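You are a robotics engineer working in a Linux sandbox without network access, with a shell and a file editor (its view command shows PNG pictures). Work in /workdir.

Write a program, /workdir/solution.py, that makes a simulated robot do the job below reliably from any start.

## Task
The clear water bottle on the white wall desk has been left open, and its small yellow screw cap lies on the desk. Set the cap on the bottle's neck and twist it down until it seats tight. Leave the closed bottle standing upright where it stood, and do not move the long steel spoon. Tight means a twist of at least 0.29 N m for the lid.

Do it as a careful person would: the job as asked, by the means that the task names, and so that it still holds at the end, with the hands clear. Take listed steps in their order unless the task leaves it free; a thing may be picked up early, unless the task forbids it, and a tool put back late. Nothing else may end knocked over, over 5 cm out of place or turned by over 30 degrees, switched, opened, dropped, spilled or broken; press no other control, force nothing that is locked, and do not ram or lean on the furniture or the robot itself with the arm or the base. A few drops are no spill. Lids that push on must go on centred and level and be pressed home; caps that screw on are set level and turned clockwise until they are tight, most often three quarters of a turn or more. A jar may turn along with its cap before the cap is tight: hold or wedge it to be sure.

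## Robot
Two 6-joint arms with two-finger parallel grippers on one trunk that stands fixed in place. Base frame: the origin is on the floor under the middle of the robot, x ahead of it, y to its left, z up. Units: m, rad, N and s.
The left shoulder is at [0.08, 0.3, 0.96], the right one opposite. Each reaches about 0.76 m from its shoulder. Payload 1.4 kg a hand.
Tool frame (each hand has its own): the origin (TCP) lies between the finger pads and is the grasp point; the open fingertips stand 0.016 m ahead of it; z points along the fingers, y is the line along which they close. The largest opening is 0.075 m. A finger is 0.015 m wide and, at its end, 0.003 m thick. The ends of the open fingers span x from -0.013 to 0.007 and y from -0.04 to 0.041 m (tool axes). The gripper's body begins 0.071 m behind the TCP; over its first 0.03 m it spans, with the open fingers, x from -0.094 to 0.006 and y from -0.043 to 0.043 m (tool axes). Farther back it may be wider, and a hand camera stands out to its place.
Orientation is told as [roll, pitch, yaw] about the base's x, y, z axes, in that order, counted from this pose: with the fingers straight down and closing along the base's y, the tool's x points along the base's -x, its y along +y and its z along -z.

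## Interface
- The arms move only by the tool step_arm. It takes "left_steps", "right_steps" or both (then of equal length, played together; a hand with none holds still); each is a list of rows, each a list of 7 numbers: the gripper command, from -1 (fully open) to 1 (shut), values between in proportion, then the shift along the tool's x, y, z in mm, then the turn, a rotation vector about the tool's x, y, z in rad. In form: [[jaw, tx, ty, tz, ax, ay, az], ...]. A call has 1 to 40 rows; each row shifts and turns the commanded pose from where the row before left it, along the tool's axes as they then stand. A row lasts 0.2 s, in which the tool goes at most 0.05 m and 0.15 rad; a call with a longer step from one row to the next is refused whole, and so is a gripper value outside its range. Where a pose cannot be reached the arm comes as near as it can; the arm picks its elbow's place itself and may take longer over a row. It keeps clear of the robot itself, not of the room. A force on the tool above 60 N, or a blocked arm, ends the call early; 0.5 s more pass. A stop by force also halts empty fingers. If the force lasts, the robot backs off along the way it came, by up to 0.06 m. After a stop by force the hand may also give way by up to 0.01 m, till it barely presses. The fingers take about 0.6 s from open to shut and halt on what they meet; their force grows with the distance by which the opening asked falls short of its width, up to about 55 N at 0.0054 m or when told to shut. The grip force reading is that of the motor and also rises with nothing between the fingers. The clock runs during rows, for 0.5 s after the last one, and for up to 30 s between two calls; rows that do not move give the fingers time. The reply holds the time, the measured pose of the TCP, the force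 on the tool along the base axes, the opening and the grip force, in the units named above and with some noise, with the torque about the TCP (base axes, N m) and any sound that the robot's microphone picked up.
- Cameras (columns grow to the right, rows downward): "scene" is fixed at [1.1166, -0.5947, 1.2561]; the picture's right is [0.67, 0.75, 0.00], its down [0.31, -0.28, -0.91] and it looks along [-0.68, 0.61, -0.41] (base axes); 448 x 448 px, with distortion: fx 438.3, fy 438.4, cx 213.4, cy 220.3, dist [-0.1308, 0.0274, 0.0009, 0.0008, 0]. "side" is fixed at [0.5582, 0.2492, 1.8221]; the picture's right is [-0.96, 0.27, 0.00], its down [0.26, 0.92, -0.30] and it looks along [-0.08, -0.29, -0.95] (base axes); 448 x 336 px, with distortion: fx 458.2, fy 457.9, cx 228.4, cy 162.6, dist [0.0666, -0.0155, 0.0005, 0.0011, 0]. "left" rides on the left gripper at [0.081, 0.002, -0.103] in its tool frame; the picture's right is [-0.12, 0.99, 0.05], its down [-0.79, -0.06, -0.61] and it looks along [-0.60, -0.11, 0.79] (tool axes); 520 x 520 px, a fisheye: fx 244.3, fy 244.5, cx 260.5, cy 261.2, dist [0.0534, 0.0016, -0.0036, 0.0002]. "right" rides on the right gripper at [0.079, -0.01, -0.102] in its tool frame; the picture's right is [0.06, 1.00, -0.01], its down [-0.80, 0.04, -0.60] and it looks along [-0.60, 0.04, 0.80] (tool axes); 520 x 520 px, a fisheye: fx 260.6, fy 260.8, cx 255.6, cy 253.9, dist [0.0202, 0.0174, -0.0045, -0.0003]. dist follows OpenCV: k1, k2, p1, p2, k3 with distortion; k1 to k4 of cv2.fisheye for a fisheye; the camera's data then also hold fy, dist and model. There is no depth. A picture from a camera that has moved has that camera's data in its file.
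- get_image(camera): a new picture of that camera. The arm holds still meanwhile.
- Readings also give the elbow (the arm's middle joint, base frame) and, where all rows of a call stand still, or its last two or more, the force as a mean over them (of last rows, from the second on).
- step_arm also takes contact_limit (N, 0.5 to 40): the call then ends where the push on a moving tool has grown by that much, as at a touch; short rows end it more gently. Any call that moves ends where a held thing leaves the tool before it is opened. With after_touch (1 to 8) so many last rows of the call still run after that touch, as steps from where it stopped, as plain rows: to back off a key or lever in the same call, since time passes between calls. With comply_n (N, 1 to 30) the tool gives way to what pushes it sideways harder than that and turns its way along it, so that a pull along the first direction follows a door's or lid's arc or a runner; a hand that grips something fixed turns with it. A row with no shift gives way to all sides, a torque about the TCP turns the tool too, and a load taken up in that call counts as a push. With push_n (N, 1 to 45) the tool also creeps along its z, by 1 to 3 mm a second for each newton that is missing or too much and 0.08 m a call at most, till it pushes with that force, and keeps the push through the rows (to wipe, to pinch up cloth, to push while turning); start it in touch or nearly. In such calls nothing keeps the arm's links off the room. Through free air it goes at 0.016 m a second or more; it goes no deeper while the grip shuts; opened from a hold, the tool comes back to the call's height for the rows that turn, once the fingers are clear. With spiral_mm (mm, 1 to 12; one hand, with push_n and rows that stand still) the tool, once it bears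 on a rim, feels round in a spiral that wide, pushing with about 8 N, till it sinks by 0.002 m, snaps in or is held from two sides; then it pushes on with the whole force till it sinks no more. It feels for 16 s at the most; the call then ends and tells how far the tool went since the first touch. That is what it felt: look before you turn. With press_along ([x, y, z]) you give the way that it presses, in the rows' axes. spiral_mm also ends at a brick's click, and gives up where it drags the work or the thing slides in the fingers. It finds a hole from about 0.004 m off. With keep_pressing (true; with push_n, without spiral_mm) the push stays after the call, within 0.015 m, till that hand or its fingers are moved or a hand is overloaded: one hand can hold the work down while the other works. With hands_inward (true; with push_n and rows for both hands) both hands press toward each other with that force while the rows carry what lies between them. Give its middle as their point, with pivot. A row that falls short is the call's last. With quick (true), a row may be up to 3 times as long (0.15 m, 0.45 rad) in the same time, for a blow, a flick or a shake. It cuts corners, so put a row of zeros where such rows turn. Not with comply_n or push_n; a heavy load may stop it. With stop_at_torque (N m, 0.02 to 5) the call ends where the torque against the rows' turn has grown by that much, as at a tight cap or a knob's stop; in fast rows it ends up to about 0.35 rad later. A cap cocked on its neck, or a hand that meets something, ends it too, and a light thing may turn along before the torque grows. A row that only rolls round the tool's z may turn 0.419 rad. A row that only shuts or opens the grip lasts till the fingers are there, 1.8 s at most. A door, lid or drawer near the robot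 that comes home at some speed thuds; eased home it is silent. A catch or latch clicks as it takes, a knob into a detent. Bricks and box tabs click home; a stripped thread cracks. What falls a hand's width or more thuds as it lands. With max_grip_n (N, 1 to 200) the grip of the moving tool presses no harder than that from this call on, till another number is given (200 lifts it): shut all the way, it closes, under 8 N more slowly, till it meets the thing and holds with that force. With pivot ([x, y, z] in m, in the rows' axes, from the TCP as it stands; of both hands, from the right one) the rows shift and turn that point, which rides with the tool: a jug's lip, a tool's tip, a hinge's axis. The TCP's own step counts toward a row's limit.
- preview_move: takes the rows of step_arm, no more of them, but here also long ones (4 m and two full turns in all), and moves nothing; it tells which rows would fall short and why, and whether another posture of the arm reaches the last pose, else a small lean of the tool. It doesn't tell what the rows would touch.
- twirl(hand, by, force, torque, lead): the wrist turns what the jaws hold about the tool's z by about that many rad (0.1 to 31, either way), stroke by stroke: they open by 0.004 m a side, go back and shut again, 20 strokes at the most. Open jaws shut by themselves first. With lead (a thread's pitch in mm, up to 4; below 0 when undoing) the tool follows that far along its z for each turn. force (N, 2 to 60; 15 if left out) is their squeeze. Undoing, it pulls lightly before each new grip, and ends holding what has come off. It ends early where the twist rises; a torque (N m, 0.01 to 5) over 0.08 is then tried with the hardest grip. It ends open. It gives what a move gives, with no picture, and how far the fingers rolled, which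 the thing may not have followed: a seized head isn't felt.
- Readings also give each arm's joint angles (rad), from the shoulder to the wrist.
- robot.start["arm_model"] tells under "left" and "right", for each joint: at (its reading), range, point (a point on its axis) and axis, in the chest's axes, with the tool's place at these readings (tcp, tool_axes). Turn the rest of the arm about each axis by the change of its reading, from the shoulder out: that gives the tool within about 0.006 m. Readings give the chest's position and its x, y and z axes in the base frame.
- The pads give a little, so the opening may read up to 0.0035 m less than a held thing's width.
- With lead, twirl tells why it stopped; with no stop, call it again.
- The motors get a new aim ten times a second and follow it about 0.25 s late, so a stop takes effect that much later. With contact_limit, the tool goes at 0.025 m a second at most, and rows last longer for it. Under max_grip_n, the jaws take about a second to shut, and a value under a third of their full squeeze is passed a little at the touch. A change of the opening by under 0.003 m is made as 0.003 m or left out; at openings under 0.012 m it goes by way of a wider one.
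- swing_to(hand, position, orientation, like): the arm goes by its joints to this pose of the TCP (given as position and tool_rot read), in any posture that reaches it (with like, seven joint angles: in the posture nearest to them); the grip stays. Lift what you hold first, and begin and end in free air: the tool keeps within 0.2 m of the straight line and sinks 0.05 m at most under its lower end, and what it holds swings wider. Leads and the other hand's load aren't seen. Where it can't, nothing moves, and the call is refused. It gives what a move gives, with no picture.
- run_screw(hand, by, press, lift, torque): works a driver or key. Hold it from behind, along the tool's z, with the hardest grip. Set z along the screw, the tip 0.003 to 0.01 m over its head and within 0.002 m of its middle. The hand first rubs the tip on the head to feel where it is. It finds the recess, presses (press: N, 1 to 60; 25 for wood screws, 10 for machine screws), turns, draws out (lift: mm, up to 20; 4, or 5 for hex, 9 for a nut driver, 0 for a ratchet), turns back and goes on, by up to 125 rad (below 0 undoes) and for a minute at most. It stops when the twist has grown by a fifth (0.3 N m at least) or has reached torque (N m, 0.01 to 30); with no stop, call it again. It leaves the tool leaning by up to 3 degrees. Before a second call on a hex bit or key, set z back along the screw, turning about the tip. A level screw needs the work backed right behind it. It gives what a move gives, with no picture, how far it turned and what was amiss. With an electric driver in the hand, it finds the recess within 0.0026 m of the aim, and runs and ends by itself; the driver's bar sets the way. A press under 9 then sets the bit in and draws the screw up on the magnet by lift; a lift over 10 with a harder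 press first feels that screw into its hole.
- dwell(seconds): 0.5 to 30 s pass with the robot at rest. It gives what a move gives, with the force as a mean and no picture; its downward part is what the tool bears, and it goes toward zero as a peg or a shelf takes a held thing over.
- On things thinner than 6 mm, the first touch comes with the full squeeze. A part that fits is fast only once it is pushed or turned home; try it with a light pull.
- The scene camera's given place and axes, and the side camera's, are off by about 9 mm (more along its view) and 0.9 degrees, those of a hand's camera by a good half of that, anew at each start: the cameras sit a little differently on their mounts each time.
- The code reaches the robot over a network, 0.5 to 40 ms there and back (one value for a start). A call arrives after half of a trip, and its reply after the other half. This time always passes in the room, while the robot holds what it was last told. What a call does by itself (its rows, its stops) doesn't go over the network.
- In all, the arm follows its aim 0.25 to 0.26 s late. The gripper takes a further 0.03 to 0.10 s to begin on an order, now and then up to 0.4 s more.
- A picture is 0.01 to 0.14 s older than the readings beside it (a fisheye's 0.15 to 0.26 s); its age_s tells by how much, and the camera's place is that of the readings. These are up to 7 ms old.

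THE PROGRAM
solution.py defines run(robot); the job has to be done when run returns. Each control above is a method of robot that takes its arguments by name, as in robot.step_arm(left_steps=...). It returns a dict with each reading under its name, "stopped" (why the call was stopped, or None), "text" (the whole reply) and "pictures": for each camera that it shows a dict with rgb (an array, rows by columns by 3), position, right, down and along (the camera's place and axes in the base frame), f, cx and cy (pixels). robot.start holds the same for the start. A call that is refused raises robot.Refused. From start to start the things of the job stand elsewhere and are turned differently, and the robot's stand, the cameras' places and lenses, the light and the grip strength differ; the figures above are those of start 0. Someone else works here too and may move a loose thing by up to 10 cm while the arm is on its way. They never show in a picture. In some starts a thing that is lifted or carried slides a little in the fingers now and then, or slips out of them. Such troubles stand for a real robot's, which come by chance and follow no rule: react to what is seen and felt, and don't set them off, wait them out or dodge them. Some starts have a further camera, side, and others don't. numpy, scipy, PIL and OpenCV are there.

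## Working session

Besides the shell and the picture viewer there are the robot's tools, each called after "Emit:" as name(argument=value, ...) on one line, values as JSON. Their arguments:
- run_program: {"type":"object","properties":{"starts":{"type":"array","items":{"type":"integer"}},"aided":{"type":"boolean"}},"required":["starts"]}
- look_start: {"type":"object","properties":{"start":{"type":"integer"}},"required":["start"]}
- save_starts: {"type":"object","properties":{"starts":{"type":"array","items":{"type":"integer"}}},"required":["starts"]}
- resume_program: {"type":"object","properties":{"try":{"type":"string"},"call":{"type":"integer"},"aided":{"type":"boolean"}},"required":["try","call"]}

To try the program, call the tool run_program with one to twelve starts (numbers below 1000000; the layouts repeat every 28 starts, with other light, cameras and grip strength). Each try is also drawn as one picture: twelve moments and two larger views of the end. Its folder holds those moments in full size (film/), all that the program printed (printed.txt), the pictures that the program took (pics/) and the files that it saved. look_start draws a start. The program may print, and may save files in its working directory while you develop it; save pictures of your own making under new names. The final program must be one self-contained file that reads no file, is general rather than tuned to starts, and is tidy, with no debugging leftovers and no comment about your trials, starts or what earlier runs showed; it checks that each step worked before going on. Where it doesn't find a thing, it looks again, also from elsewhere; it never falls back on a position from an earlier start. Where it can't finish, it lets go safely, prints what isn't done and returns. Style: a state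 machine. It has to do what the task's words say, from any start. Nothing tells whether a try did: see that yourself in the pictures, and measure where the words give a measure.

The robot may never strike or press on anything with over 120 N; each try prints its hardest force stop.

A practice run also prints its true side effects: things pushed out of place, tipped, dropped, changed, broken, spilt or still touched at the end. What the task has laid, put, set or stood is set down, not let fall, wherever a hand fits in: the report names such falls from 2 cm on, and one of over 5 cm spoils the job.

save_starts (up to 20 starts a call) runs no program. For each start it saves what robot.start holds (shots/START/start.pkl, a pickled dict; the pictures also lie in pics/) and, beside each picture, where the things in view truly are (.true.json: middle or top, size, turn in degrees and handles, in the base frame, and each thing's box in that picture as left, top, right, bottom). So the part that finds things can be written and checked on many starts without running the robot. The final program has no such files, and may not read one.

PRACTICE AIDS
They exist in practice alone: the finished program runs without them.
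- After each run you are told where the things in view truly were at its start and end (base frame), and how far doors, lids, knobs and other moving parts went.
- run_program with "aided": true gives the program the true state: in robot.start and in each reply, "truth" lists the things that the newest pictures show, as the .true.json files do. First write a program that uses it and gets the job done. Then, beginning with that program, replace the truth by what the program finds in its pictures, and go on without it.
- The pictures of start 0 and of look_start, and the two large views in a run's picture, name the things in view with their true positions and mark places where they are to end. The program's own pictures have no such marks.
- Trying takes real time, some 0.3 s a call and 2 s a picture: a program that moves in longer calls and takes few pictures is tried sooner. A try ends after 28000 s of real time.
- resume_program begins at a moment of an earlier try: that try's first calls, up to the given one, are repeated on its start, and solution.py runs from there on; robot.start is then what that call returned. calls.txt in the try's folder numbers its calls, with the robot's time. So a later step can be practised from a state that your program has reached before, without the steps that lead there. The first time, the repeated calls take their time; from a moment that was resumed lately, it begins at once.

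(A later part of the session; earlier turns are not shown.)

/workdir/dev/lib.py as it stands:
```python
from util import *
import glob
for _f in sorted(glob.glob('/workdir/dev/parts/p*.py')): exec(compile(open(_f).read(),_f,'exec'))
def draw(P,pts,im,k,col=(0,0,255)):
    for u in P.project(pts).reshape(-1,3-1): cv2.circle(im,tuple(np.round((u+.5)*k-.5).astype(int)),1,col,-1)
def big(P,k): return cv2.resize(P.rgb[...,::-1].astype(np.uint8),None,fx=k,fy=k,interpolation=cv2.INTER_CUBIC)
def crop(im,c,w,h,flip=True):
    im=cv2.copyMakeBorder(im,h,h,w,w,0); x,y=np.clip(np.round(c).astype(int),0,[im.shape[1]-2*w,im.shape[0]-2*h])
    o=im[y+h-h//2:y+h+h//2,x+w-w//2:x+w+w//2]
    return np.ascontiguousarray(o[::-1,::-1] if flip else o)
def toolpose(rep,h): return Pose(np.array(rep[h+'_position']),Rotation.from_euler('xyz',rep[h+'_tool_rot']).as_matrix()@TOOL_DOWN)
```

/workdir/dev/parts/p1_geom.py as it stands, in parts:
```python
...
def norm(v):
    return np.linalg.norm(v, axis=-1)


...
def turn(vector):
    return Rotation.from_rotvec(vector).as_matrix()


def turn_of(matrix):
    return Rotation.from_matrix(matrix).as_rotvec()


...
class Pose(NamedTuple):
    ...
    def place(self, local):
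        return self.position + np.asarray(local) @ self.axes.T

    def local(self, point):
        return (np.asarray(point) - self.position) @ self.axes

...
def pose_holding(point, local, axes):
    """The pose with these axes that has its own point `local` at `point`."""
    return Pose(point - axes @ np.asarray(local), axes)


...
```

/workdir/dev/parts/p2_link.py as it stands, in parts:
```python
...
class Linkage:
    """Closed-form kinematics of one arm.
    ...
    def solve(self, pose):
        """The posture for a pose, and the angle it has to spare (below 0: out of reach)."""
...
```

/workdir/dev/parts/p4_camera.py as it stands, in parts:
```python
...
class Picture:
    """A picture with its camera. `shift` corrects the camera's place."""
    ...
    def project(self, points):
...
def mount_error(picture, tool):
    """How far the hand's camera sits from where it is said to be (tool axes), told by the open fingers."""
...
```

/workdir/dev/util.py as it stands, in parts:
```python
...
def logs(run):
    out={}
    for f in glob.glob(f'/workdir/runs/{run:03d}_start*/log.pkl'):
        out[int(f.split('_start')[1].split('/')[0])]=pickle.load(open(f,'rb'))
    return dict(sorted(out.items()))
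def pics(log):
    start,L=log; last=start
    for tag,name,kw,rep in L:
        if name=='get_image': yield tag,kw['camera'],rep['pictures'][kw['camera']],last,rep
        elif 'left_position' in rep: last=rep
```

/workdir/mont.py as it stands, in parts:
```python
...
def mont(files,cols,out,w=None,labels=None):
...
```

Emit:
run_program(starts=[24,17,20], aided=true)

```text
start 24: the program ran to its end; ended at 26 s after 23 calls; force stops 0; side effects: desk water/cap is still touched; picture: runs/005_start24/film.png
truly, at the start (base frame, m): water bottle middle [0.488, -0.135, 0.848], turned -40.0 degrees; long spoon middle [0.487, -0.551, 0.743], turned -9.0 degrees; lid middle [0.483, -0.351, 0.748], turned -89.0 degrees; earthenware pot middle [0.51, -0.69, 0.779], turned -117.0 degrees; clear tub middle [0.715, -0.571, 0.759], turned -76.0 degrees
truly, at the end (base frame, m): water bottle middle [0.488, -0.135, 0.848], turned -40.0 degrees; long spoon middle [0.487, -0.551, 0.743], turned -9.0 degrees; lid middle [0.469, -0.348, 0.77], turned -89.0 degrees; clear tub middle [0.715, -0.571, 0.759], turned -76.0 degrees; earthenware pot middle [0.51, -0.69, 0.779], turned -117.0 degrees; cardboard box left flap middle [0.611, -0.566, 0.439], turned to 10.1 degrees (shut -90.0, open 60.0); hamper lid middle [0.629, -0.287, 0.375], turned to -0.0 degrees (shut 0.0, open 60.0)
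truly, parts that move: cardboard box left flap turns from -90 (shut) to 60 (open) degrees: 10.1 at the start, 10.1 to 10.1 on the way, 10.1 at the end; hamper lid turns from 0 (shut) to 60 (open) degrees: -0 at the start, -0 to -0 on the way, -0 at the end
[8.3, -6.8, -9.6]
lean 20
cap10 [492.7, -353.2, 726.3] [16.0, 0.1, 113.4] 0.96 34 [ 0.  -0.1  1.4]
h40 [495.4, -351.1, 733.1] [1.0, 4.2, 29.4] 0.88 32 [-4.2  0.9  1.5]
h20 [494.2, -349.6, 734.8] [9.1, 2.9, 16.9] 0.74 34 [-3.7  0.3  2.2]
h8 [493.7, -349.9, 735.9] [8.4, -0.9, 7.6] 0.71 30 [-0.6 -0.1  1.4]
h3 [494.3, -350.1, 735.1] [6.3, -0.5, 7.2] 0.67 30 [0.1 0.5 3.9]
h0 [494.3, -350.5, 734.9] [6.0, -0.4, 6.9] 0.71 30 [-0.1  0.7  9.5]
shut 0.0304 [7.1, 2.2, 5.1] 0.7 [ 0.9 -0.3  7.6]
lift 0.03 [7.0, 2.8, 6.6] 0.64 [ 0.7 -0.9 -2. ]

start 17: the program ran to its end; ended at 25 s after 23 calls; force stops 0; side effects: desk water/cap is still touched; picture: runs/005_start17/film.png
truly, at the start (base frame, m): water bottle middle [0.478, 0.3, 0.849], turned -83.0 degrees; long spoon middle [0.71, -0.03, 0.745], turned 40.0 degrees; lid middle [0.559, 0.1, 0.749], turned -40.0 degrees
truly, at the end (base frame, m): water bottle middle [0.478, 0.3, 0.849], turned -83.0 degrees; long spoon middle [0.71, -0.03, 0.745], turned 40.0 degrees; lid middle [0.547, 0.101, 0.776], turned -40.0 degrees; clear tub middle [0.915, 0.087, 0.76], turned -14.0 degrees; earthenware pot middle [0.899, -0.103, 0.78], turned -86.0 degrees; cardboard box left flap middle [0.774, 0.075, 0.413], turned to 59.6 degrees (shut -90.0, open 60.0); hamper lid middle [0.609, 0.252, 0.376], turned to -0.0 degrees (shut 0.0, open 60.0)
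truly, parts that move: cardboard box left flap turns from -90 (shut) to 60 (open) degrees: 59.6 at the start, 59.6 to 59.6 on the way, 59.6 at the end; hamper lid turns from 0 (shut) to 60 (open) degrees: -0 at the start, -0 to -0 on the way, -0 at the end
[-0.5, -5.1, -6.6]
lean 20
cap10 [572.4, 89.7, 739.5] [2.7, -6.3, 106.4] 1.0 41 [ 0.5 -0.7  1.9]
h40 [566.1, 89.0, 744.4] [15.4, -4.1, 31.1] 0.97 36 [-7.5  4.   0.1]
h20 [565.4, 90.3, 746.2] [5.7, -1.0, 14.0] 0.89 34 [1.5 0.3 0.4]
h8 [564.3, 90.8, 747.2] [5.7, -0.0, 4.3] 0.89 36 [1.9 0.1 3.2]
h3 [564.0, 90.7, 747.2] [5.7, -0.2, 4.3] 0.89 32 [ 3.3 -0.4  1.5]
h0 [564.2, 90.8, 747.1] [5.6, 0.1, 4.3] 0.9 32 [ 8.1 -3.3  3.7]
shut 0.0309 [3.9, -0.6, 4.1] 0.88 [ 6.3 -2.5  3. ]
lift 0.0309 [3.2, -0.8, 6.3] 0.88 [ 0.6  0.5 -1.8]

start 20: the program ran to its end; ended at 25 s after 23 calls; force stops 0; side effects: desk water/cap is still touched; picture: runs/005_start20/film.png
truly, at the start (base frame, m): water bottle middle [0.568, 0.261, 0.853], turned 100.0 degrees; long spoon middle [0.736, -0.099, 0.748], turned 32.0 degrees; lid middle [0.604, 0.051, 0.753], turned -48.0 degrees
truly, at the end (base frame, m): water bottle middle [0.568, 0.261, 0.853], turned 100.0 degrees; long spoon middle [0.736, -0.099, 0.748], turned 32.0 degrees; lid middle [0.599, 0.057, 0.779], turned -49.0 degrees; earthenware pot middle [0.851, -0.214, 0.784], turned -12.0 degrees; clear tub middle [0.975, 0.015, 0.764], turned -38.0 degrees; cardboard box left flap middle [0.829, -0.018, 0.438], turned to 28.7 degrees (shut -90.0, open 60.0); hamper lid middle [0.674, 0.194, 0.38], turned to -0.0 degrees (shut 0.0, open 60.0)
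truly, parts that move: cardboard box left flap turns from -90 (shut) to 60 (open) degrees: 28.7 at the start, 28.7 to 28.7 on the way, 28.7 at the end; hamper lid turns from 0 (shut) to 60 (open) degrees: -0 at the start, -0 to -0 on the way, -0 at the end
[0.8, -0.9, 2.8]
lean 30
cap10 [614.4, 48.5, 743.3] [36.4, 4.2, 99.5] 1.0 44 [-0.6  0.3  1.8]
h40 [613.3, 47.8, 747.7] [12.3, 1.0, 29.0] 0.99 43 [-5.9  1.9  1.5]
h20 [612.6, 47.5, 748.9] [11.4, -1.0, 14.6] 0.97 37 [-6.2  3.1  0.9]
h8 [612.1, 47.4, 750.1] [3.5, -1.5, 5.2] 0.89 39 [ 2.8 -1.1  1.3]
h3 [612.0, 47.0, 749.9] [4.3, -1.4, 4.5] 0.88 40 [ 2.  -0.5  1.4]
h0 [611.3, 46.2, 750.0] [2.6, -1.4, 1.3] 0.88 36 [ 3.4 -1.7  3.8]
shut 0.0306 [2.4, 0.2, 1.5] 0.99 [-1.4  0.   1.6]
lift 0.0306 [1.1, -0.2, 3.4] 0.79 [-0.2 -0.3 -2.9]
```

```bash
cd /workdir/dev && cat > v2.py <<'EOF'
from lib import *
import sys
run=int(sys.argv[1]); L=logs(run)
def trace(log,hand,only=None):
    start,LL=log; aim=toolpose(start,hand)
    for tag,name,kw,rep in LL:
        if name=='step_arm' and hand+'_steps' in kw:
            for r in kw[hand+'_steps']:
                aim=Pose(aim.place(np.array(r[1:4])/1000),aim.axes@turn(r[4:]))
            T=toolpose(rep,hand)
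            print(tag,'t',rep['time_s'],'pos',(T.position*1000).round(1),'aim-pos',((aim.position-T.position)*1000).round(1),np.degrees(turn_of(aim.axes@T.axes.T)).round(1),'F',rep[hand+'_contact_force'],'M',rep[hand+'_moment'],rep[hand+'_width'],rep[hand+'_grip_force'],rep['stopped'])
if __name__=='__main__':
  ims=[];lab=[]
  for s in L:
    hand='right' if s%28==24 else 'left'
    print(s); trace(L[s],hand)
    for tag,cam,p,last,rep in pics(L[s]):
        if tag in('h20','h8','h0','shut','lift'):
            P=Picture(p);T=toolpose(last,cam);k=3
            ims.append(crop(big(P,k),P.project(T.position)*k,560,400)); lab.append(f'{s} {tag}')
  mont(ims,5,'/workdir/m1.png',w=400,labels=lab)
EOF
python v2.py 5
```

```text
17
 t 2.2 pos [ 307.   299.4 1011.7] aim-pos [-0.1  0.5  3. ] [-0.1 -0.5 -0.2] F [-0.3, -0.9, -2.6] M [0.06, -0.06, 0.02] 0.0751 0.1 None
 t 6.6 pos [ 396.6  244.2 1062.4] aim-pos [ 2.7 -3.9  1.5] [-0.2 -0.4 -0.8] F [-1.5, 0.8, -2.1] M [0.02, 0.04, 0.07] 0.0751 0.1 None
surveyN t 9.6 pos [ 487.2  124.  1025.3] aim-pos [-1.1  0.5 -2.8] [0.7 0.7 0.2] F [-6.7, 3.4, -4.8] M [-0.07, -0.06, -0.06] 0.0751 0.0 None
high t 12.5 pos [538.5 109.5 852.3] aim-pos [-1.2  0.6 -6.9] [0.1 0.3 0.4] F [0.5, -0.7, 1.9] M [0.01, 0.06, -0.03] 0.0751 0.1 None
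cap10 t 14.7 pos [565.6  93.5 790.5] aim-pos [-0.3 -0.6 -6.6] [0.  0.4 0.2] F [-7.5, 4.0, 0.1] M [-0.02, -0.05, -0.07] 0.0751 0.1 None
h40 t 15.9 pos [561.   93.2 772.8] aim-pos [-0.8 -2.6 -3.4] [-0.2  0.   0.1] F [2.5, -0.7, 1.2] M [0.01, 0.06, -0.02] 0.0751 0.2 None
h20 t 17.2 pos [560.9  93.1 772.8] aim-pos [-0.7 -2.5 -3.4] [-0.1 -0.   0.2] F [1.5, 0.3, 0.4] M [0.02, 0.05, -0.01] 0.05 0.1 None
h20 t 18.2 pos [562.2  91.7 764.7] aim-pos [-3.1 -1.7 -2.4] [0.1 0.5 0.2] F [1.9, 0.1, 3.2] M [-0.09, 0.11, -0.04] 0.05 0.0 None
h8 t 19.2 pos [562.   91.7 764.7] aim-pos [-6.4 -0.4 -5.4] [0.2 0.9 0.1] F [3.3, -0.4, 1.5] M [-0.06, -0.05, -0.01] 0.05 0.0 None
h3 t 20.2 pos [561.9  91.7 764.5] aim-pos [-10.    0.9 -11.2] [0.5 1.7 0.1] F [8.1, -3.3, 3.7] M [-0.07, 0.09, -0.06] 0.05 0.1 None
h0 t 23.2 pos [559.1  89.3 763.9] aim-pos [ -7.2   3.3 -10.6] [0.9 1.4 0.1] F [6.3, -2.5, 3.0] M [-0.03, 0.16, -0.01] 0.0309 22.0 None
shut t 25.2 pos [549.7  93.4 791.9] aim-pos [ 3.4 -1.6 11.4] [-0.  -1.1  0.1] F [0.6, 0.5, -1.8] M [-0.05, 0.0, -0.05] 0.0309 21.6 None
20
 t 2.1 pos [ 396.4  302.2 1006.9] aim-pos [ 0.3 -1.4  7. ] [ 0.2 -1.  -0. ] F [-0.3, 0.4, -2.7] M [-0.03, -0.05, 0.01] 0.075 0.1 None
 t 6.6 pos [ 400.4  241.5 1065.1] aim-pos [-1.1 -3.1  1.8] [-0.1 -0.5 -0.7] F [1.6, -0.3, 1.6] M [0.0, 0.06, 0.04] 0.075 0.1 None
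surveyN t 9.8 pos [ 526.4   82.8 1027.6] aim-pos [ 2.1 -3.3 -4.5] [0.4 0.1 0. ] F [-5.5, 3.3, -2.8] M [-0.03, 0.0, -0.06] 0.075 0.2 None
high t 12.7 pos [589.3  55.6 858.8] aim-pos [ -1.6   1.6 -10.6] [0.7 0.8 0.4] F [-0.6, 0.3, 1.8] M [-0.06, 0.09, -0.04] 0.075 0.0 None
cap10 t 14.9 pos [604.4  50.7 790.6] aim-pos [ 2.2  2.8 -6.7] [0.4 0.1 0.5] F [-5.9, 1.9, 1.5] M [-0.02, 0.0, 0.0] 0.075 0.0 None
h40 t 16.1 pos [610.7  49.2 782.5] aim-pos [ -0.7   4.  -10. ] [0.4 0.6 0.4] F [-1.2, 0.7, 2.2] M [0.0, 0.01, 0.04] 0.075 0.1 None
h20 t 17.4 pos [609.8  49.8 778.8] aim-pos [ 0.2  3.4 -6.3] [0.2 0.2 0.3] F [-6.2, 3.1, 0.9] M [-0.05, -0.04, -0.03] 0.0501 0.1 None
h20 t 18.6 pos [607.6  51.  767.9] aim-pos [-0.4  2.4 -5.7] [0.2 0.2 0.3] F [2.8, -1.1, 1.3] M [0.01, 0.06, 0.04] 0.0501 0.1 None
h8 t 19.5 pos [608.4  50.2 767.5] aim-pos [-2.2  2.1 -8.6] [0.3 0.4 0.3] F [2.0, -0.5, 1.4] M [0.0, 0.04, 0.01] 0.0501 0.1 None
h3 t 20.5 pos [607.8  49.4 763.9] aim-pos [ -3.5   2.3 -11.1] [0.4 0.8 0.3] F [3.4, -1.7, 3.8] M [0.09, -0.11, 0.05] 0.0498 0.1 None
h0 t 23.5 pos [608.2  49.9 763.9] aim-pos [ -3.9   1.8 -11.1] [0.1 1.1 0.1] F [-1.4, 0.0, 1.6] M [0.04, 0.06, 0.01] 0.0306 23.7 None
shut t 25.4 pos [602.1  53.4 791.2] aim-pos [ 3.2 -1.8 11.6] [-0.8 -0.9  0.1] F [-0.2, -0.3, -2.9] M [-0.03, -0.04, -0.01] 0.0306 23.0 None
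24
 t 2.2 pos [ 395.3 -297.2 1008.6] aim-pos [ 1.  -0.4  5.7] [-0.1 -0.9 -0.2] F [-0.3, -0.6, -2.5] M [0.06, -0.07, 0.08] 0.0749 0.0 None
 t 6.6 pos [ 400.6 -239.9 1065.1] aim-pos [-0.2 -0.4  0.6] [ 0.1 -0.2  0.5] F [2.5, 0.0, 2.2] M [0.03, 0.03, -0.1] 0.0749 0.1 None
surveyN t 9.2 pos [ 404.6 -340.4 1024.4] aim-pos [-0.2 -1.3 -4. ] [-0.1  0.8 -0.6] F [0.3, 0.9, 1.5] M [0.01, 0.01, 0.06] 0.0749 0.0 None
high t 12.2 pos [ 463.2 -350.   849.8] aim-pos [-2.8 -0.7 -6.6] [-0.2  0.8 -0.7] F [0.0, -0.1, 1.4] M [0.01, 0.02, 0.08] 0.0749 0.1 None
cap10 t 14.6 pos [ 480.4 -353.4  772.7] aim-pos [ 2.5 -0.3 -1.8] [-0.2  0.1 -0.6] F [-4.2, 0.9, 1.5] M [0.03, 0.03, 0.05] 0.0749 0.0 None
h40 t 15.8 pos [ 489.1 -352.4  765.3] aim-pos [ 2.8  1.6 -2.6] [-0.3 -0.  -0.2] F [-4.7, 0.2, 1.6] M [0.04, 0.05, 0.07] 0.0749 0.0 None
h20 t 17.1 pos [ 490.6 -352.1  765.3] aim-pos [ 1.3  1.3 -2.6] [-0.1  0.2 -0.3] F [-3.7, 0.3, 2.2] M [0.04, 0.09, 0.03] 0.0502 0.1 None
h20 t 18.4 pos [ 492.9 -348.9  757.4] aim-pos [-3.4  1.3 -5.7] [-0.1  0.8 -0.3] F [-0.6, -0.1, 1.4] M [0.03, 0.06, 0.04] 0.0502 0.1 None
h8 t 19.4 pos [ 491.7 -349.2  755.5] aim-pos [ -7.4   1.3 -10.7] [ 0.1  1.2 -0.3] F [0.1, 0.5, 3.9] M [-0.07, 0.01, 0.0] 0.0502 0.0 None
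h3 t 20.4 pos [ 491.5 -349.7  754.9] aim-pos [-10.7   1.7 -18.9] [ 0.4  1.8 -0.2] F [-0.1, 0.7, 9.5] M [-0.23, -0.06, -0.05] 0.0498 0.1 None
h0 t 23.6 pos [ 491.4 -353.9  754.6] aim-pos [-10.6   5.9 -18.6] [1.5 2.  0.2] F [0.9, -0.3, 7.6] M [-0.06, -0.08, 0.01] 0.0304 21.2 None
shut t 25.6 pos [ 478.2 -349.8  778.1] aim-pos [4.3 0.5 7.8] [-0.  -1.1 -0.2] F [0.7, -0.9, -2.0] M [-0.03, -0.05, 0.01] 0.03 26.2 None
```

View /workdir/m1.png

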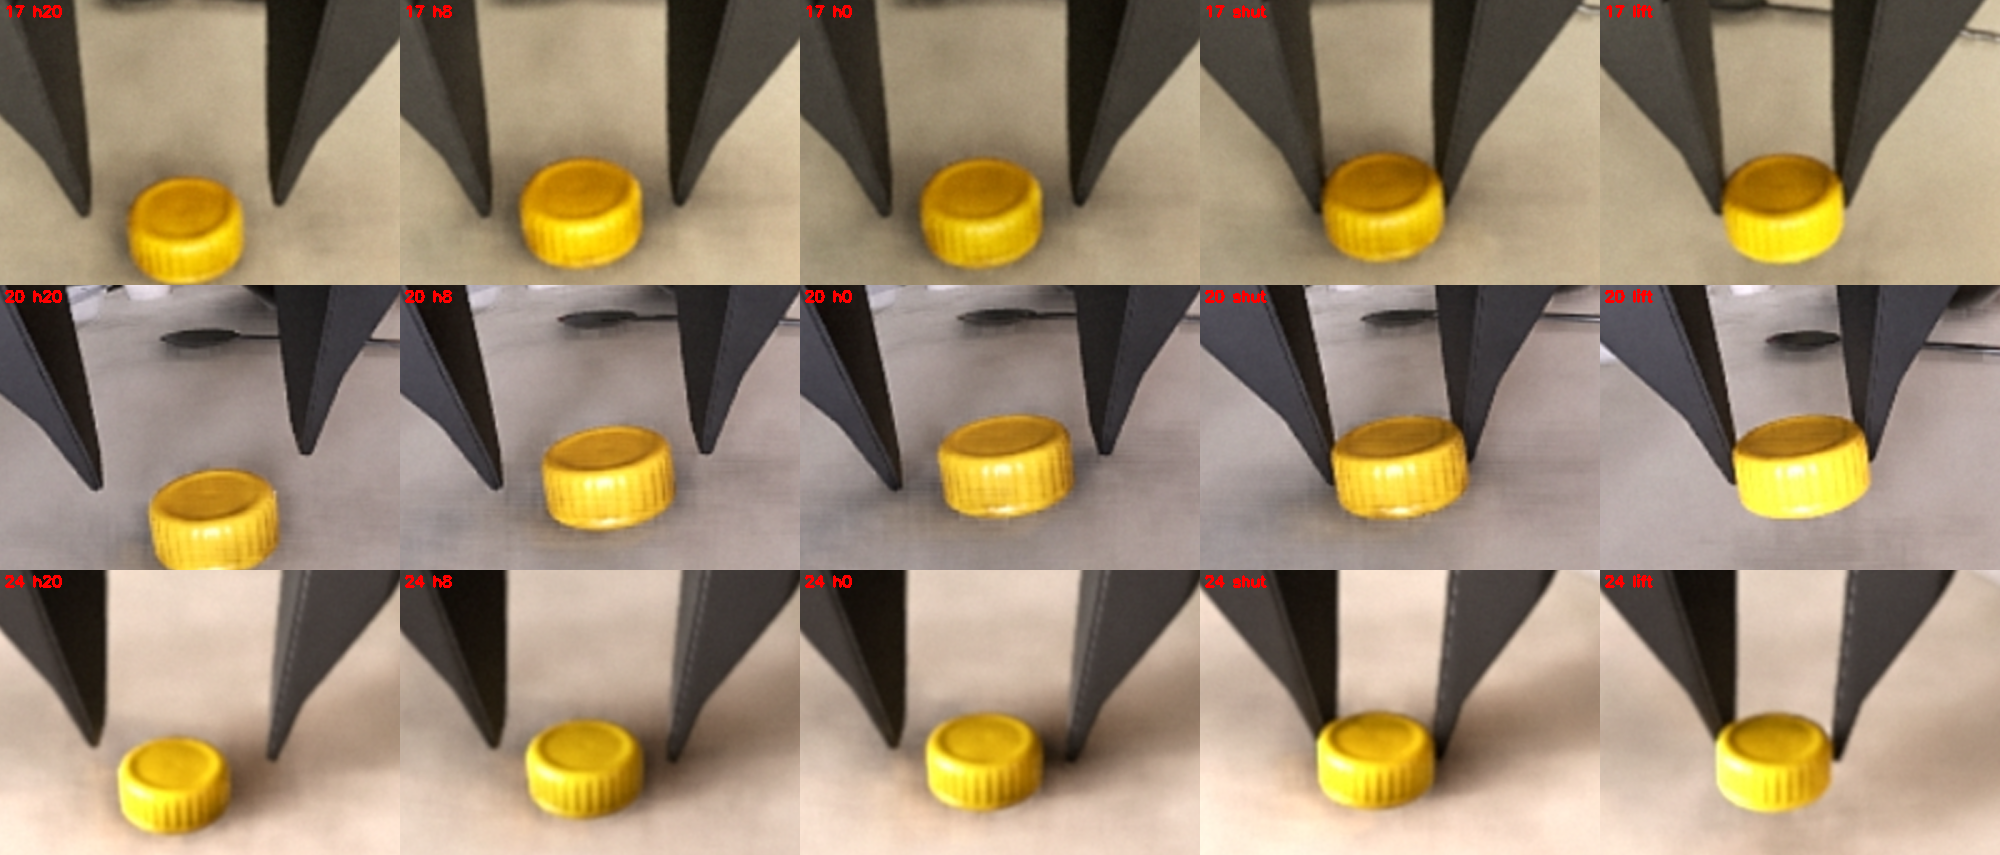

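```bash
cd /workdir/dev
cat > t13.py <<'EOF'
from lib import *
np.set_printoptions(suppress=True,linewidth=200)
L=logs(4)
for s in (0,9,19,24):
  start,LL=L[s]
  for hand in ('left','right'):
    link=Linkage(start['arm_model'][hand],np.array(start['chest position']))
    aim=toolpose(start,hand); rel=lambda q:np.array([q[0],q[1],q[2]-q[1],q[3]-q[2],q[4],q[5]])
    prev=rel(link.solve(aim)[0]); print(s,hand)
    for tag,name,kw,rep in LL:
        if name=='step_arm' and hand+'_steps' in kw:
            for r in kw[hand+'_steps']:
                aim=Pose(aim.place(np.array(r[1:4])/1000),aim.axes@turn(r[4:]))
            q=rel(link.solve(toolpose(rep,hand))[0]); a=rel(link.solve(aim)[0])
            print('   %-8s'%tag,np.degrees(q-prev).round(0),np.degrees(a-q).round(2),'reach' if 'out of reach' in rep['text'] else ''); prev=q
p=L[0][1][3][3]
print([ (k,v) for k,v in list(pics(L[0]))[0][2].items() if k!='rgb'])
print(L[0][1][1][3]['text'])
EOF
python t13.py
```

```text
0 left
            [  0.  10.  16. -17.  -0.   0.] [-0.08  0.81  0.32 -0.3  -0.07  0.25] 
            [-10.  14.  -7.  11.  -2.  -4.] [ 0.06  1.04 -1.23  0.98 -0.41 -0.63] 
   surveyF  [ -4. -13.   9.  -0.   2.   3.] [-0.09 -0.77  0.77 -0.56  0.21  0.34] 
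   far      [ -0. -20.  23.  -4.   1.   1.] [ 0.08 -0.58  0.47 -0.62  0.01  0.15] 
   over     [  2.   2.  -6.   3. -13. -29.] [ 0.25  0.95 -0.56  0.2  -0.5  -0.47] 
   over2    [-3.  3. -4.  4. 21. 48.] [-0.18  1.01 -0.58  0.29  0.37  0.2 ] 
   over3    [  1.  26. -44.  39.  -8. -18.] [ 0.14  0.43 -0.19  0.32 -0.17 -0.39] 
   pre      [ 21.  16.  15. -41.  -5.  -7.] [ 0.11  0.37  0.49 -0.61 -0.27 -0.21] 
0 right
            [ -0.  11.  14. -16.   0.  -0.] [-0.09  0.17  1.35 -0.75  0.12  0.01] 
   surveyN  [30. 13. -7. 13.  4.  8.] [-0.16  0.31 -0.09  0.34  0.31  0.6 ] 
   away     [ 17.  -8. -34.  70.  -4.  -8.] [ 0.04 -0.78 -0.41  0.94 -0.02 -0.33] 
   Ffar     [  0. -26.   9.  29.  -1.  -1.] [-0.2  -0.82  0.75  0.22  0.18  0.01] 
9 left
            [  0.  11.  15. -16.   0.  -0.] [-0.22  0.72  0.42 -0.36  0.18  0.38] 
            [-10.  14.  -6.  11.  -2.  -4.] [-0.09  0.96 -0.74  0.85 -0.44 -0.31] 
   surveyF  [ -9. -24.  14.  34.   1.   4.] [-0.31 -0.83  0.79  0.33  0.39  0.3 ] 
   far      [ -0. -23.  31.  -8.   1.   0.] [-0.01 -1.91  2.98 -1.78  0.2   0.35] 
   over     [  6.  -5.   6.  -4. -28. -22.] [ 0.25 -0.64  0.94 -0.92 -0.41 -0.51] 
   over2    [ -9.   6. -14.  10.  46.  36.] [-0.05  0.7   0.64 -0.38  0.19  0.52] 
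   over3    [  3.   9. -14.   4. -18. -13.] [ 0.35  1.04 -0.33  0.26 -0.49 -0.31] 
   pre      [ 27.  49. -27. -36.  -6.  -7.] [ 0.48  0.73 -0.72 -0.28 -0.47 -0.47] 
9 right
            [ -0.  11.  15. -16.   0.  -0.] [ 0.04  0.86  0.08 -0.05  0.15 -0.15] 
   surveyN  [31. 13. -8. 14.  4.  8.] [ 0.27  0.75 -0.54  0.25  0.25  0.28] 
   away     [  5. -18. -21.  67.  -4.  -8.] [-0.   -0.47 -0.81  0.83  0.04 -0.38] 
   Ffar     [ -0. -24.  11.  24.  -0.  -1.] [-0.27 -0.89  0.51  1.12  0.06 -0.04] 
19 left
            [  0.   9.  16. -16.  -0.   0.] [-0.03  0.23  1.49 -0.77 -0.27  0.1 ] 
            [-10.  15. -10.  14.  -3.  -5.] [-0.37  0.27  0.04  0.13 -0.22 -0.07] 
   surveyF  [-23. -20.  16.   8.   2.   4.] [-0.22 -0.78  0.61  0.67  0.3   0.26] 
   far      [  0. -22.  28.  -5.   1.   1.] [-0.03 -0.58  0.64 -0.17 -0.19 -0.05] 
   over     [  4.   1.  -6.   2. -19. -28.] [ 0.22  0.49  0.21 -0.18 -0.51 -0.41] 
   over2    [-6.  4. -6.  5. 31. 46.] [-0.23  0.77 -0.1   0.15  0.4   0.64] 
   over3    [  2.  19. -35.  28. -11. -17.] [ 0.26  0.6  -0.03  0.06 -0.5  -0.31] 
   pre      [ 41.  30.  -3. -37.  -6.  -8.] [-0.1   0.32  0.79 -0.95 -0.06 -0.  ] 
19 right
            [ -0.  10.  15. -17.   0.  -0.] [ 0.01  0.64  0.67 -0.19  0.1  -0.11] 
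   surveyN  [30. 14. -8. 14.  4.  9.] [ 0.21  0.7  -0.35  0.36  0.2   0.29] 
   away     [  6.  17. -58.  69.  -3.  -8.] [ 0.18  0.25 -0.91  1.1  -0.18 -0.36] 
   Ffar     [  0. -33.   3.  42.  -1.  -1.] [ 0.09 -0.19  0.09  0.76 -0.16 -0.23] 
24 left
            [ -0.  11.  15. -16.   0.   0.] [-0.05  0.52  0.42 -0.28  0.01  0.04] 
   surveyN  [-30.  14.  -9.  13.  -4.  -8.] [ 0.05  0.3   0.    0.4  -0.19 -0.46] 
   away     [-15.   2. -45.  71.   4.   8.] [-0.05  0.78 -0.66  0.46  0.07  0.11] 
   Ffar     [ -0. -26.   5.  34.   1.   1.] [ 0.05 -0.68  0.56  0.29 -0.05  0.11] 
24 right
            [  0.  11.  14. -16.  -0.  -0.] [-0.02  0.44  0.77 -0.31 -0.14 -0.16] 
            [ 9. 14. -6. 11.  2.  4.] [-0.16  0.24 -0.19  0.17  0.35  0.56] 
   surveyF  [ 11. -14.  10.  -3.  -1.  -3.] [ 0.29 -0.69  0.77 -0.46 -0.64 -0.56] 
   far      [  0. -19.  22.  -4.  -1.  -1.] [ 0.11 -0.37 -0.24  0.21 -0.35 -0.41] 
   over     [-2.  3. -8.  5. 13. 29.] [-0.18  0.43  0.3  -0.17  0.47  0.45] 
   over2    [  3.   2.  -2.   3. -21. -47.] [ 0.11  0.51  0.28 -0.19 -0.29 -0.33] 
   over3    [ -1.  25. -43.  38.   8.  18.] [-0.14  0.44 -0.07  0.08  0.16  0.44] 
   pre      [-29.  15.  15. -40.   5.   7.] [-0.2   0.31  0.63 -0.54  0.19  0.38] 
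[('position', array([0.2842, 0.2707, 1.1188])), ('right', array([0.3684, 0.9296, 0.0101])), ('down', array([ 0.3844, -0.1623,  0.9088])), ('along', array([ 0.8465, -0.3308, -0.4171])), ('f', 244.3), ('cx', 260.5), ('cy', 261.2), ('fy', 244.5), ('dist', array([ 0.0534,  0.0016, -0.0036,  0.0002])), ('model', 'fisheye'), ('age_s', 0.255)]
time_s: 4.3
left_position: [0.3996, 0.3042, 1.0108]
left_tool_rot: [0.002, -0.16, 0.007]
left_contact_force: [1.1, -0.2, -1.1]
left_moment: [-0.01, -0.05, -0.04]
left_width: 0.075
left_grip_force: 0.0
left_joint angles: [-0.01, 0.293, 0.0, 1.349, 1.34, 1.573, -0.003]
left_elbow: [0.156, 0.3009, 1.213]
right_position: [0.3965, -0.2996, 1.0087]
right_tool_rot: [-0.002, -0.161, 0.002]
right_contact_force: [0.4, -0.6, -2.6]
right_moment: [0.0, -0.06, -0.03]
right_width: 0.075
right_grip_force: 0.0
right_joint angles: [0.002, 0.279, 0.0, 1.377, 1.326, 1.571, 0.0]
right_elbow: [0.153, -0.3, 1.2141]
right joints allow a turn about the tool's z of: [2.094, -2.094]
chest position: [-0.0001, 0.0, 0.9598]
chest axes: [[1.0, 0.0, 0.0], [0.0, 1.0, 0.0], [0.0, 0.0, 1.0]]
```

```bash
cd /workdir/dev && cat > t14.py <<'EOF'
from lib import *
import time
np.set_printoptions(suppress=True,linewidth=200)
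L=logs(4)
for s in L:
  start=L[s][0]
  for hand in ('left','right'):
    t=time.time(); m0=mount_error(Picture(start['pictures'][hand]),toolpose(start,hand)); t=time.time()-t
    P0=Picture(start['pictures'][hand]); T0=toolpose(start,hand)
    out=[]
    for tag,c,p,last,rep in pics(L[s]):
        if c==hand and len(out)<3:
            P=Picture(p); ax=P.axes@P0.axes.T@T0.axes
            T=pose_holding(P.position,T0.local(P0.position),ax)
            out.append(((mount_error(P,T)-m0)*1000).round(1).tolist()+[round(1000*norm(T.position-toolpose(last,hand).position),1)])
    print(s,hand,(m0*1000).round(1),round(t,2),out)
EOF
python t14.py
```

```text
0 left [-6.7 -2.1  8.7] 0.44 [[0.2, 0.1, 0.1, np.float64(0.3)], [0.3, 0.3, -0.3, np.float64(0.5)], [0.3, 0.3, -0.6, np.float64(0.6)]]
0 right [ 1.5 -1.7  2.5] 0.25 [[0.2, 0.2, -0.1, np.float64(0.2)], [-0.1, 0.2, 0.2, np.float64(0.3)], [-0.1, 0.2, 0.2, np.float64(0.3)]]
2 left [-5.4  5.6  2.3] 0.25 [[0.0, 0.1, -0.1, np.float64(0.3)], [0.1, 0.0, -0.4, np.float64(0.5)], [-0.2, -0.0, 0.5, np.float64(0.5)]]
2 right [-1.2  2.7  1. ] 0.25 [[0.0, 0.0, 0.8, np.float64(0.3)], [0.0, 0.0, 0.9, np.float64(0.5)], [0.2, 0.0, 0.7, np.float64(0.4)]]
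5 left [-3.9  5.   7.5] 0.24 [[0.0, 0.0, -0.1, np.float64(0.4)], [0.0, 0.0, -0.4, np.float64(0.1)], [0.0, 0.0, -0.5, np.float64(0.2)]]
5 right [ 2.   0.6 -0.3] 0.24 [[0.2, 0.1, 0.5, np.float64(0.5)], [0.3, 0.1, 0.4, np.float64(0.4)], [0.5, 0.0, 0.2, np.float64(0.5)]]
9 left [ 0.7 -4.4 -2.8] 0.25 [[0.0, 0.0, 0.0, np.float64(0.2)], [0.1, 0.0, -0.8, np.float64(0.5)], [0.0, 0.0, -0.4, np.float64(0.7)]]
9 right [-7.6  3.   5.8] 0.25 [[0.1, 0.2, -0.1, np.float64(0.3)], [-0.1, 0.2, 0.5, np.float64(0.1)], [-0.1, 0.2, 0.4, np.float64(0.2)]]
11 left [ 3.   0.8 -4.3] 0.26 [[-0.1, -0.1, 0.4, np.float64(0.2)], [-0.1, 0.0, 0.3, np.float64(0.4)], [0.0, 0.0, 0.0, np.float64(0.4)]]
11 right [-1.2  5.5  0.5] 0.26 [[0.3, 0.2, 0.6, np.float64(0.3)], [0.3, 0.1, 0.8, np.float64(0.5)], [0.5, 0.1, 0.3, np.float64(0.5)]]
12 left [-5.   1.5  3. ] 0.27 [[-0.1, 0.0, 0.3, np.float64(0.5)], [0.0, 0.2, 0.5, np.float64(0.1)], [0.1, 0.1, -0.1, np.float64(0.3)]]
12 right [-1.5  3.9  4.4] 0.25 [[0.4, 0.1, -0.3, np.float64(0.3)], [0.4, 0.1, -0.1, np.float64(0.0)], [0.4, 0.1, -0.1, np.float64(0.5)]]
19 left [ 5.8  5.8 -3.4] 0.25 [[0.2, 0.0, -0.3, np.float64(0.2)], [-0.1, 0.0, 0.4, np.float64(0.4)], [-0.1, 0.0, 0.8, np.float64(0.2)]]
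19 right [-3.3 -2.5 -5.3] 0.24 [[0.0, 0.0, -0.1, np.float64(0.2)], [0.0, 0.0, 0.0, np.float64(0.5)], [0.0, 0.0, 0.3, np.float64(0.3)]]
20 left [ 1.  -0.7  2.6] 0.24 [[0.0, 0.0, -0.4, np.float64(0.3)], [0.0, 0.0, 0.0, np.float64(0.2)], [0.2, 0.0, 0.1, np.float64(0.6)]]
20 right [ 2.5  2.7 -6.2] 0.25 [[0.1, 0.0, -0.1, np.float64(0.4)], [0.1, 0.1, -0.1, np.float64(0.2)], [0.0, 0.1, 0.0, np.float64(0.4)]]
22 left [-3.9 -3.6  7.2] 0.25 [[-0.1, 0.0, -0.2, np.float64(0.3)], [0.0, -0.1, -0.8, np.float64(0.4)], [0.0, -0.1, -0.7, np.float64(0.4)]]
22 right [ 4.1 -3.6 -0.6] 0.26 [[0.3, 0.4, -0.2, np.float64(0.2)], [0.2, 0.4, 0.6, np.float64(0.6)], [0.3, 0.3, 0.3, np.float64(0.6)]]
23 left [-2.5 -3.8 -1.6] 0.25 [[0.2, 0.1, -0.5, np.float64(0.2)], [0.1, 0.1, 0.3, np.float64(0.2)], [0.1, 0.1, 0.3, np.float64(0.2)]]
23 right [-1.2  4.7 -3.4] 0.24 [[0.0, 0.2, 1.2, np.float64(0.4)], [0.2, 0.1, 1.0, np.float64(0.3)], [0.2, 0.1, 1.0, np.float64(0.4)]]
24 left [-2.5  6.4 -5.3] 0.25 [[-1.6, 0.3, 1.0, np.float64(0.5)], [-1.3, 0.5, 2.0, np.float64(0.4)], [-1.0, 0.5, 1.3, np.float64(0.2)]]
24 right [ 8.3 -6.5 -9.3] 0.24 [[-0.1, 0.0, -0.2, np.float64(0.3)], [-0.1, 0.0, 0.1, np.float64(0.4)], [-0.2, 0.0, 0.0, np.float64(0.4)]]
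27 left [-0.4 -0.6 -1.9] 0.24 [[-0.2, -0.1, 0.0, np.float64(0.2)], [-0.1, 0.1, 0.4, np.float64(0.3)], [-0.0, 0.1, 0.3, np.float64(0.4)]]
27 right [ 8.9  0.6 -7.4] 0.24 [[0.3, 0.1, -0.2, np.float64(0.3)], [0.3, 0.1, 0.3, np.float64(0.6)], [0.3, 0.1, 0.3, np.float64(0.5)]]
```

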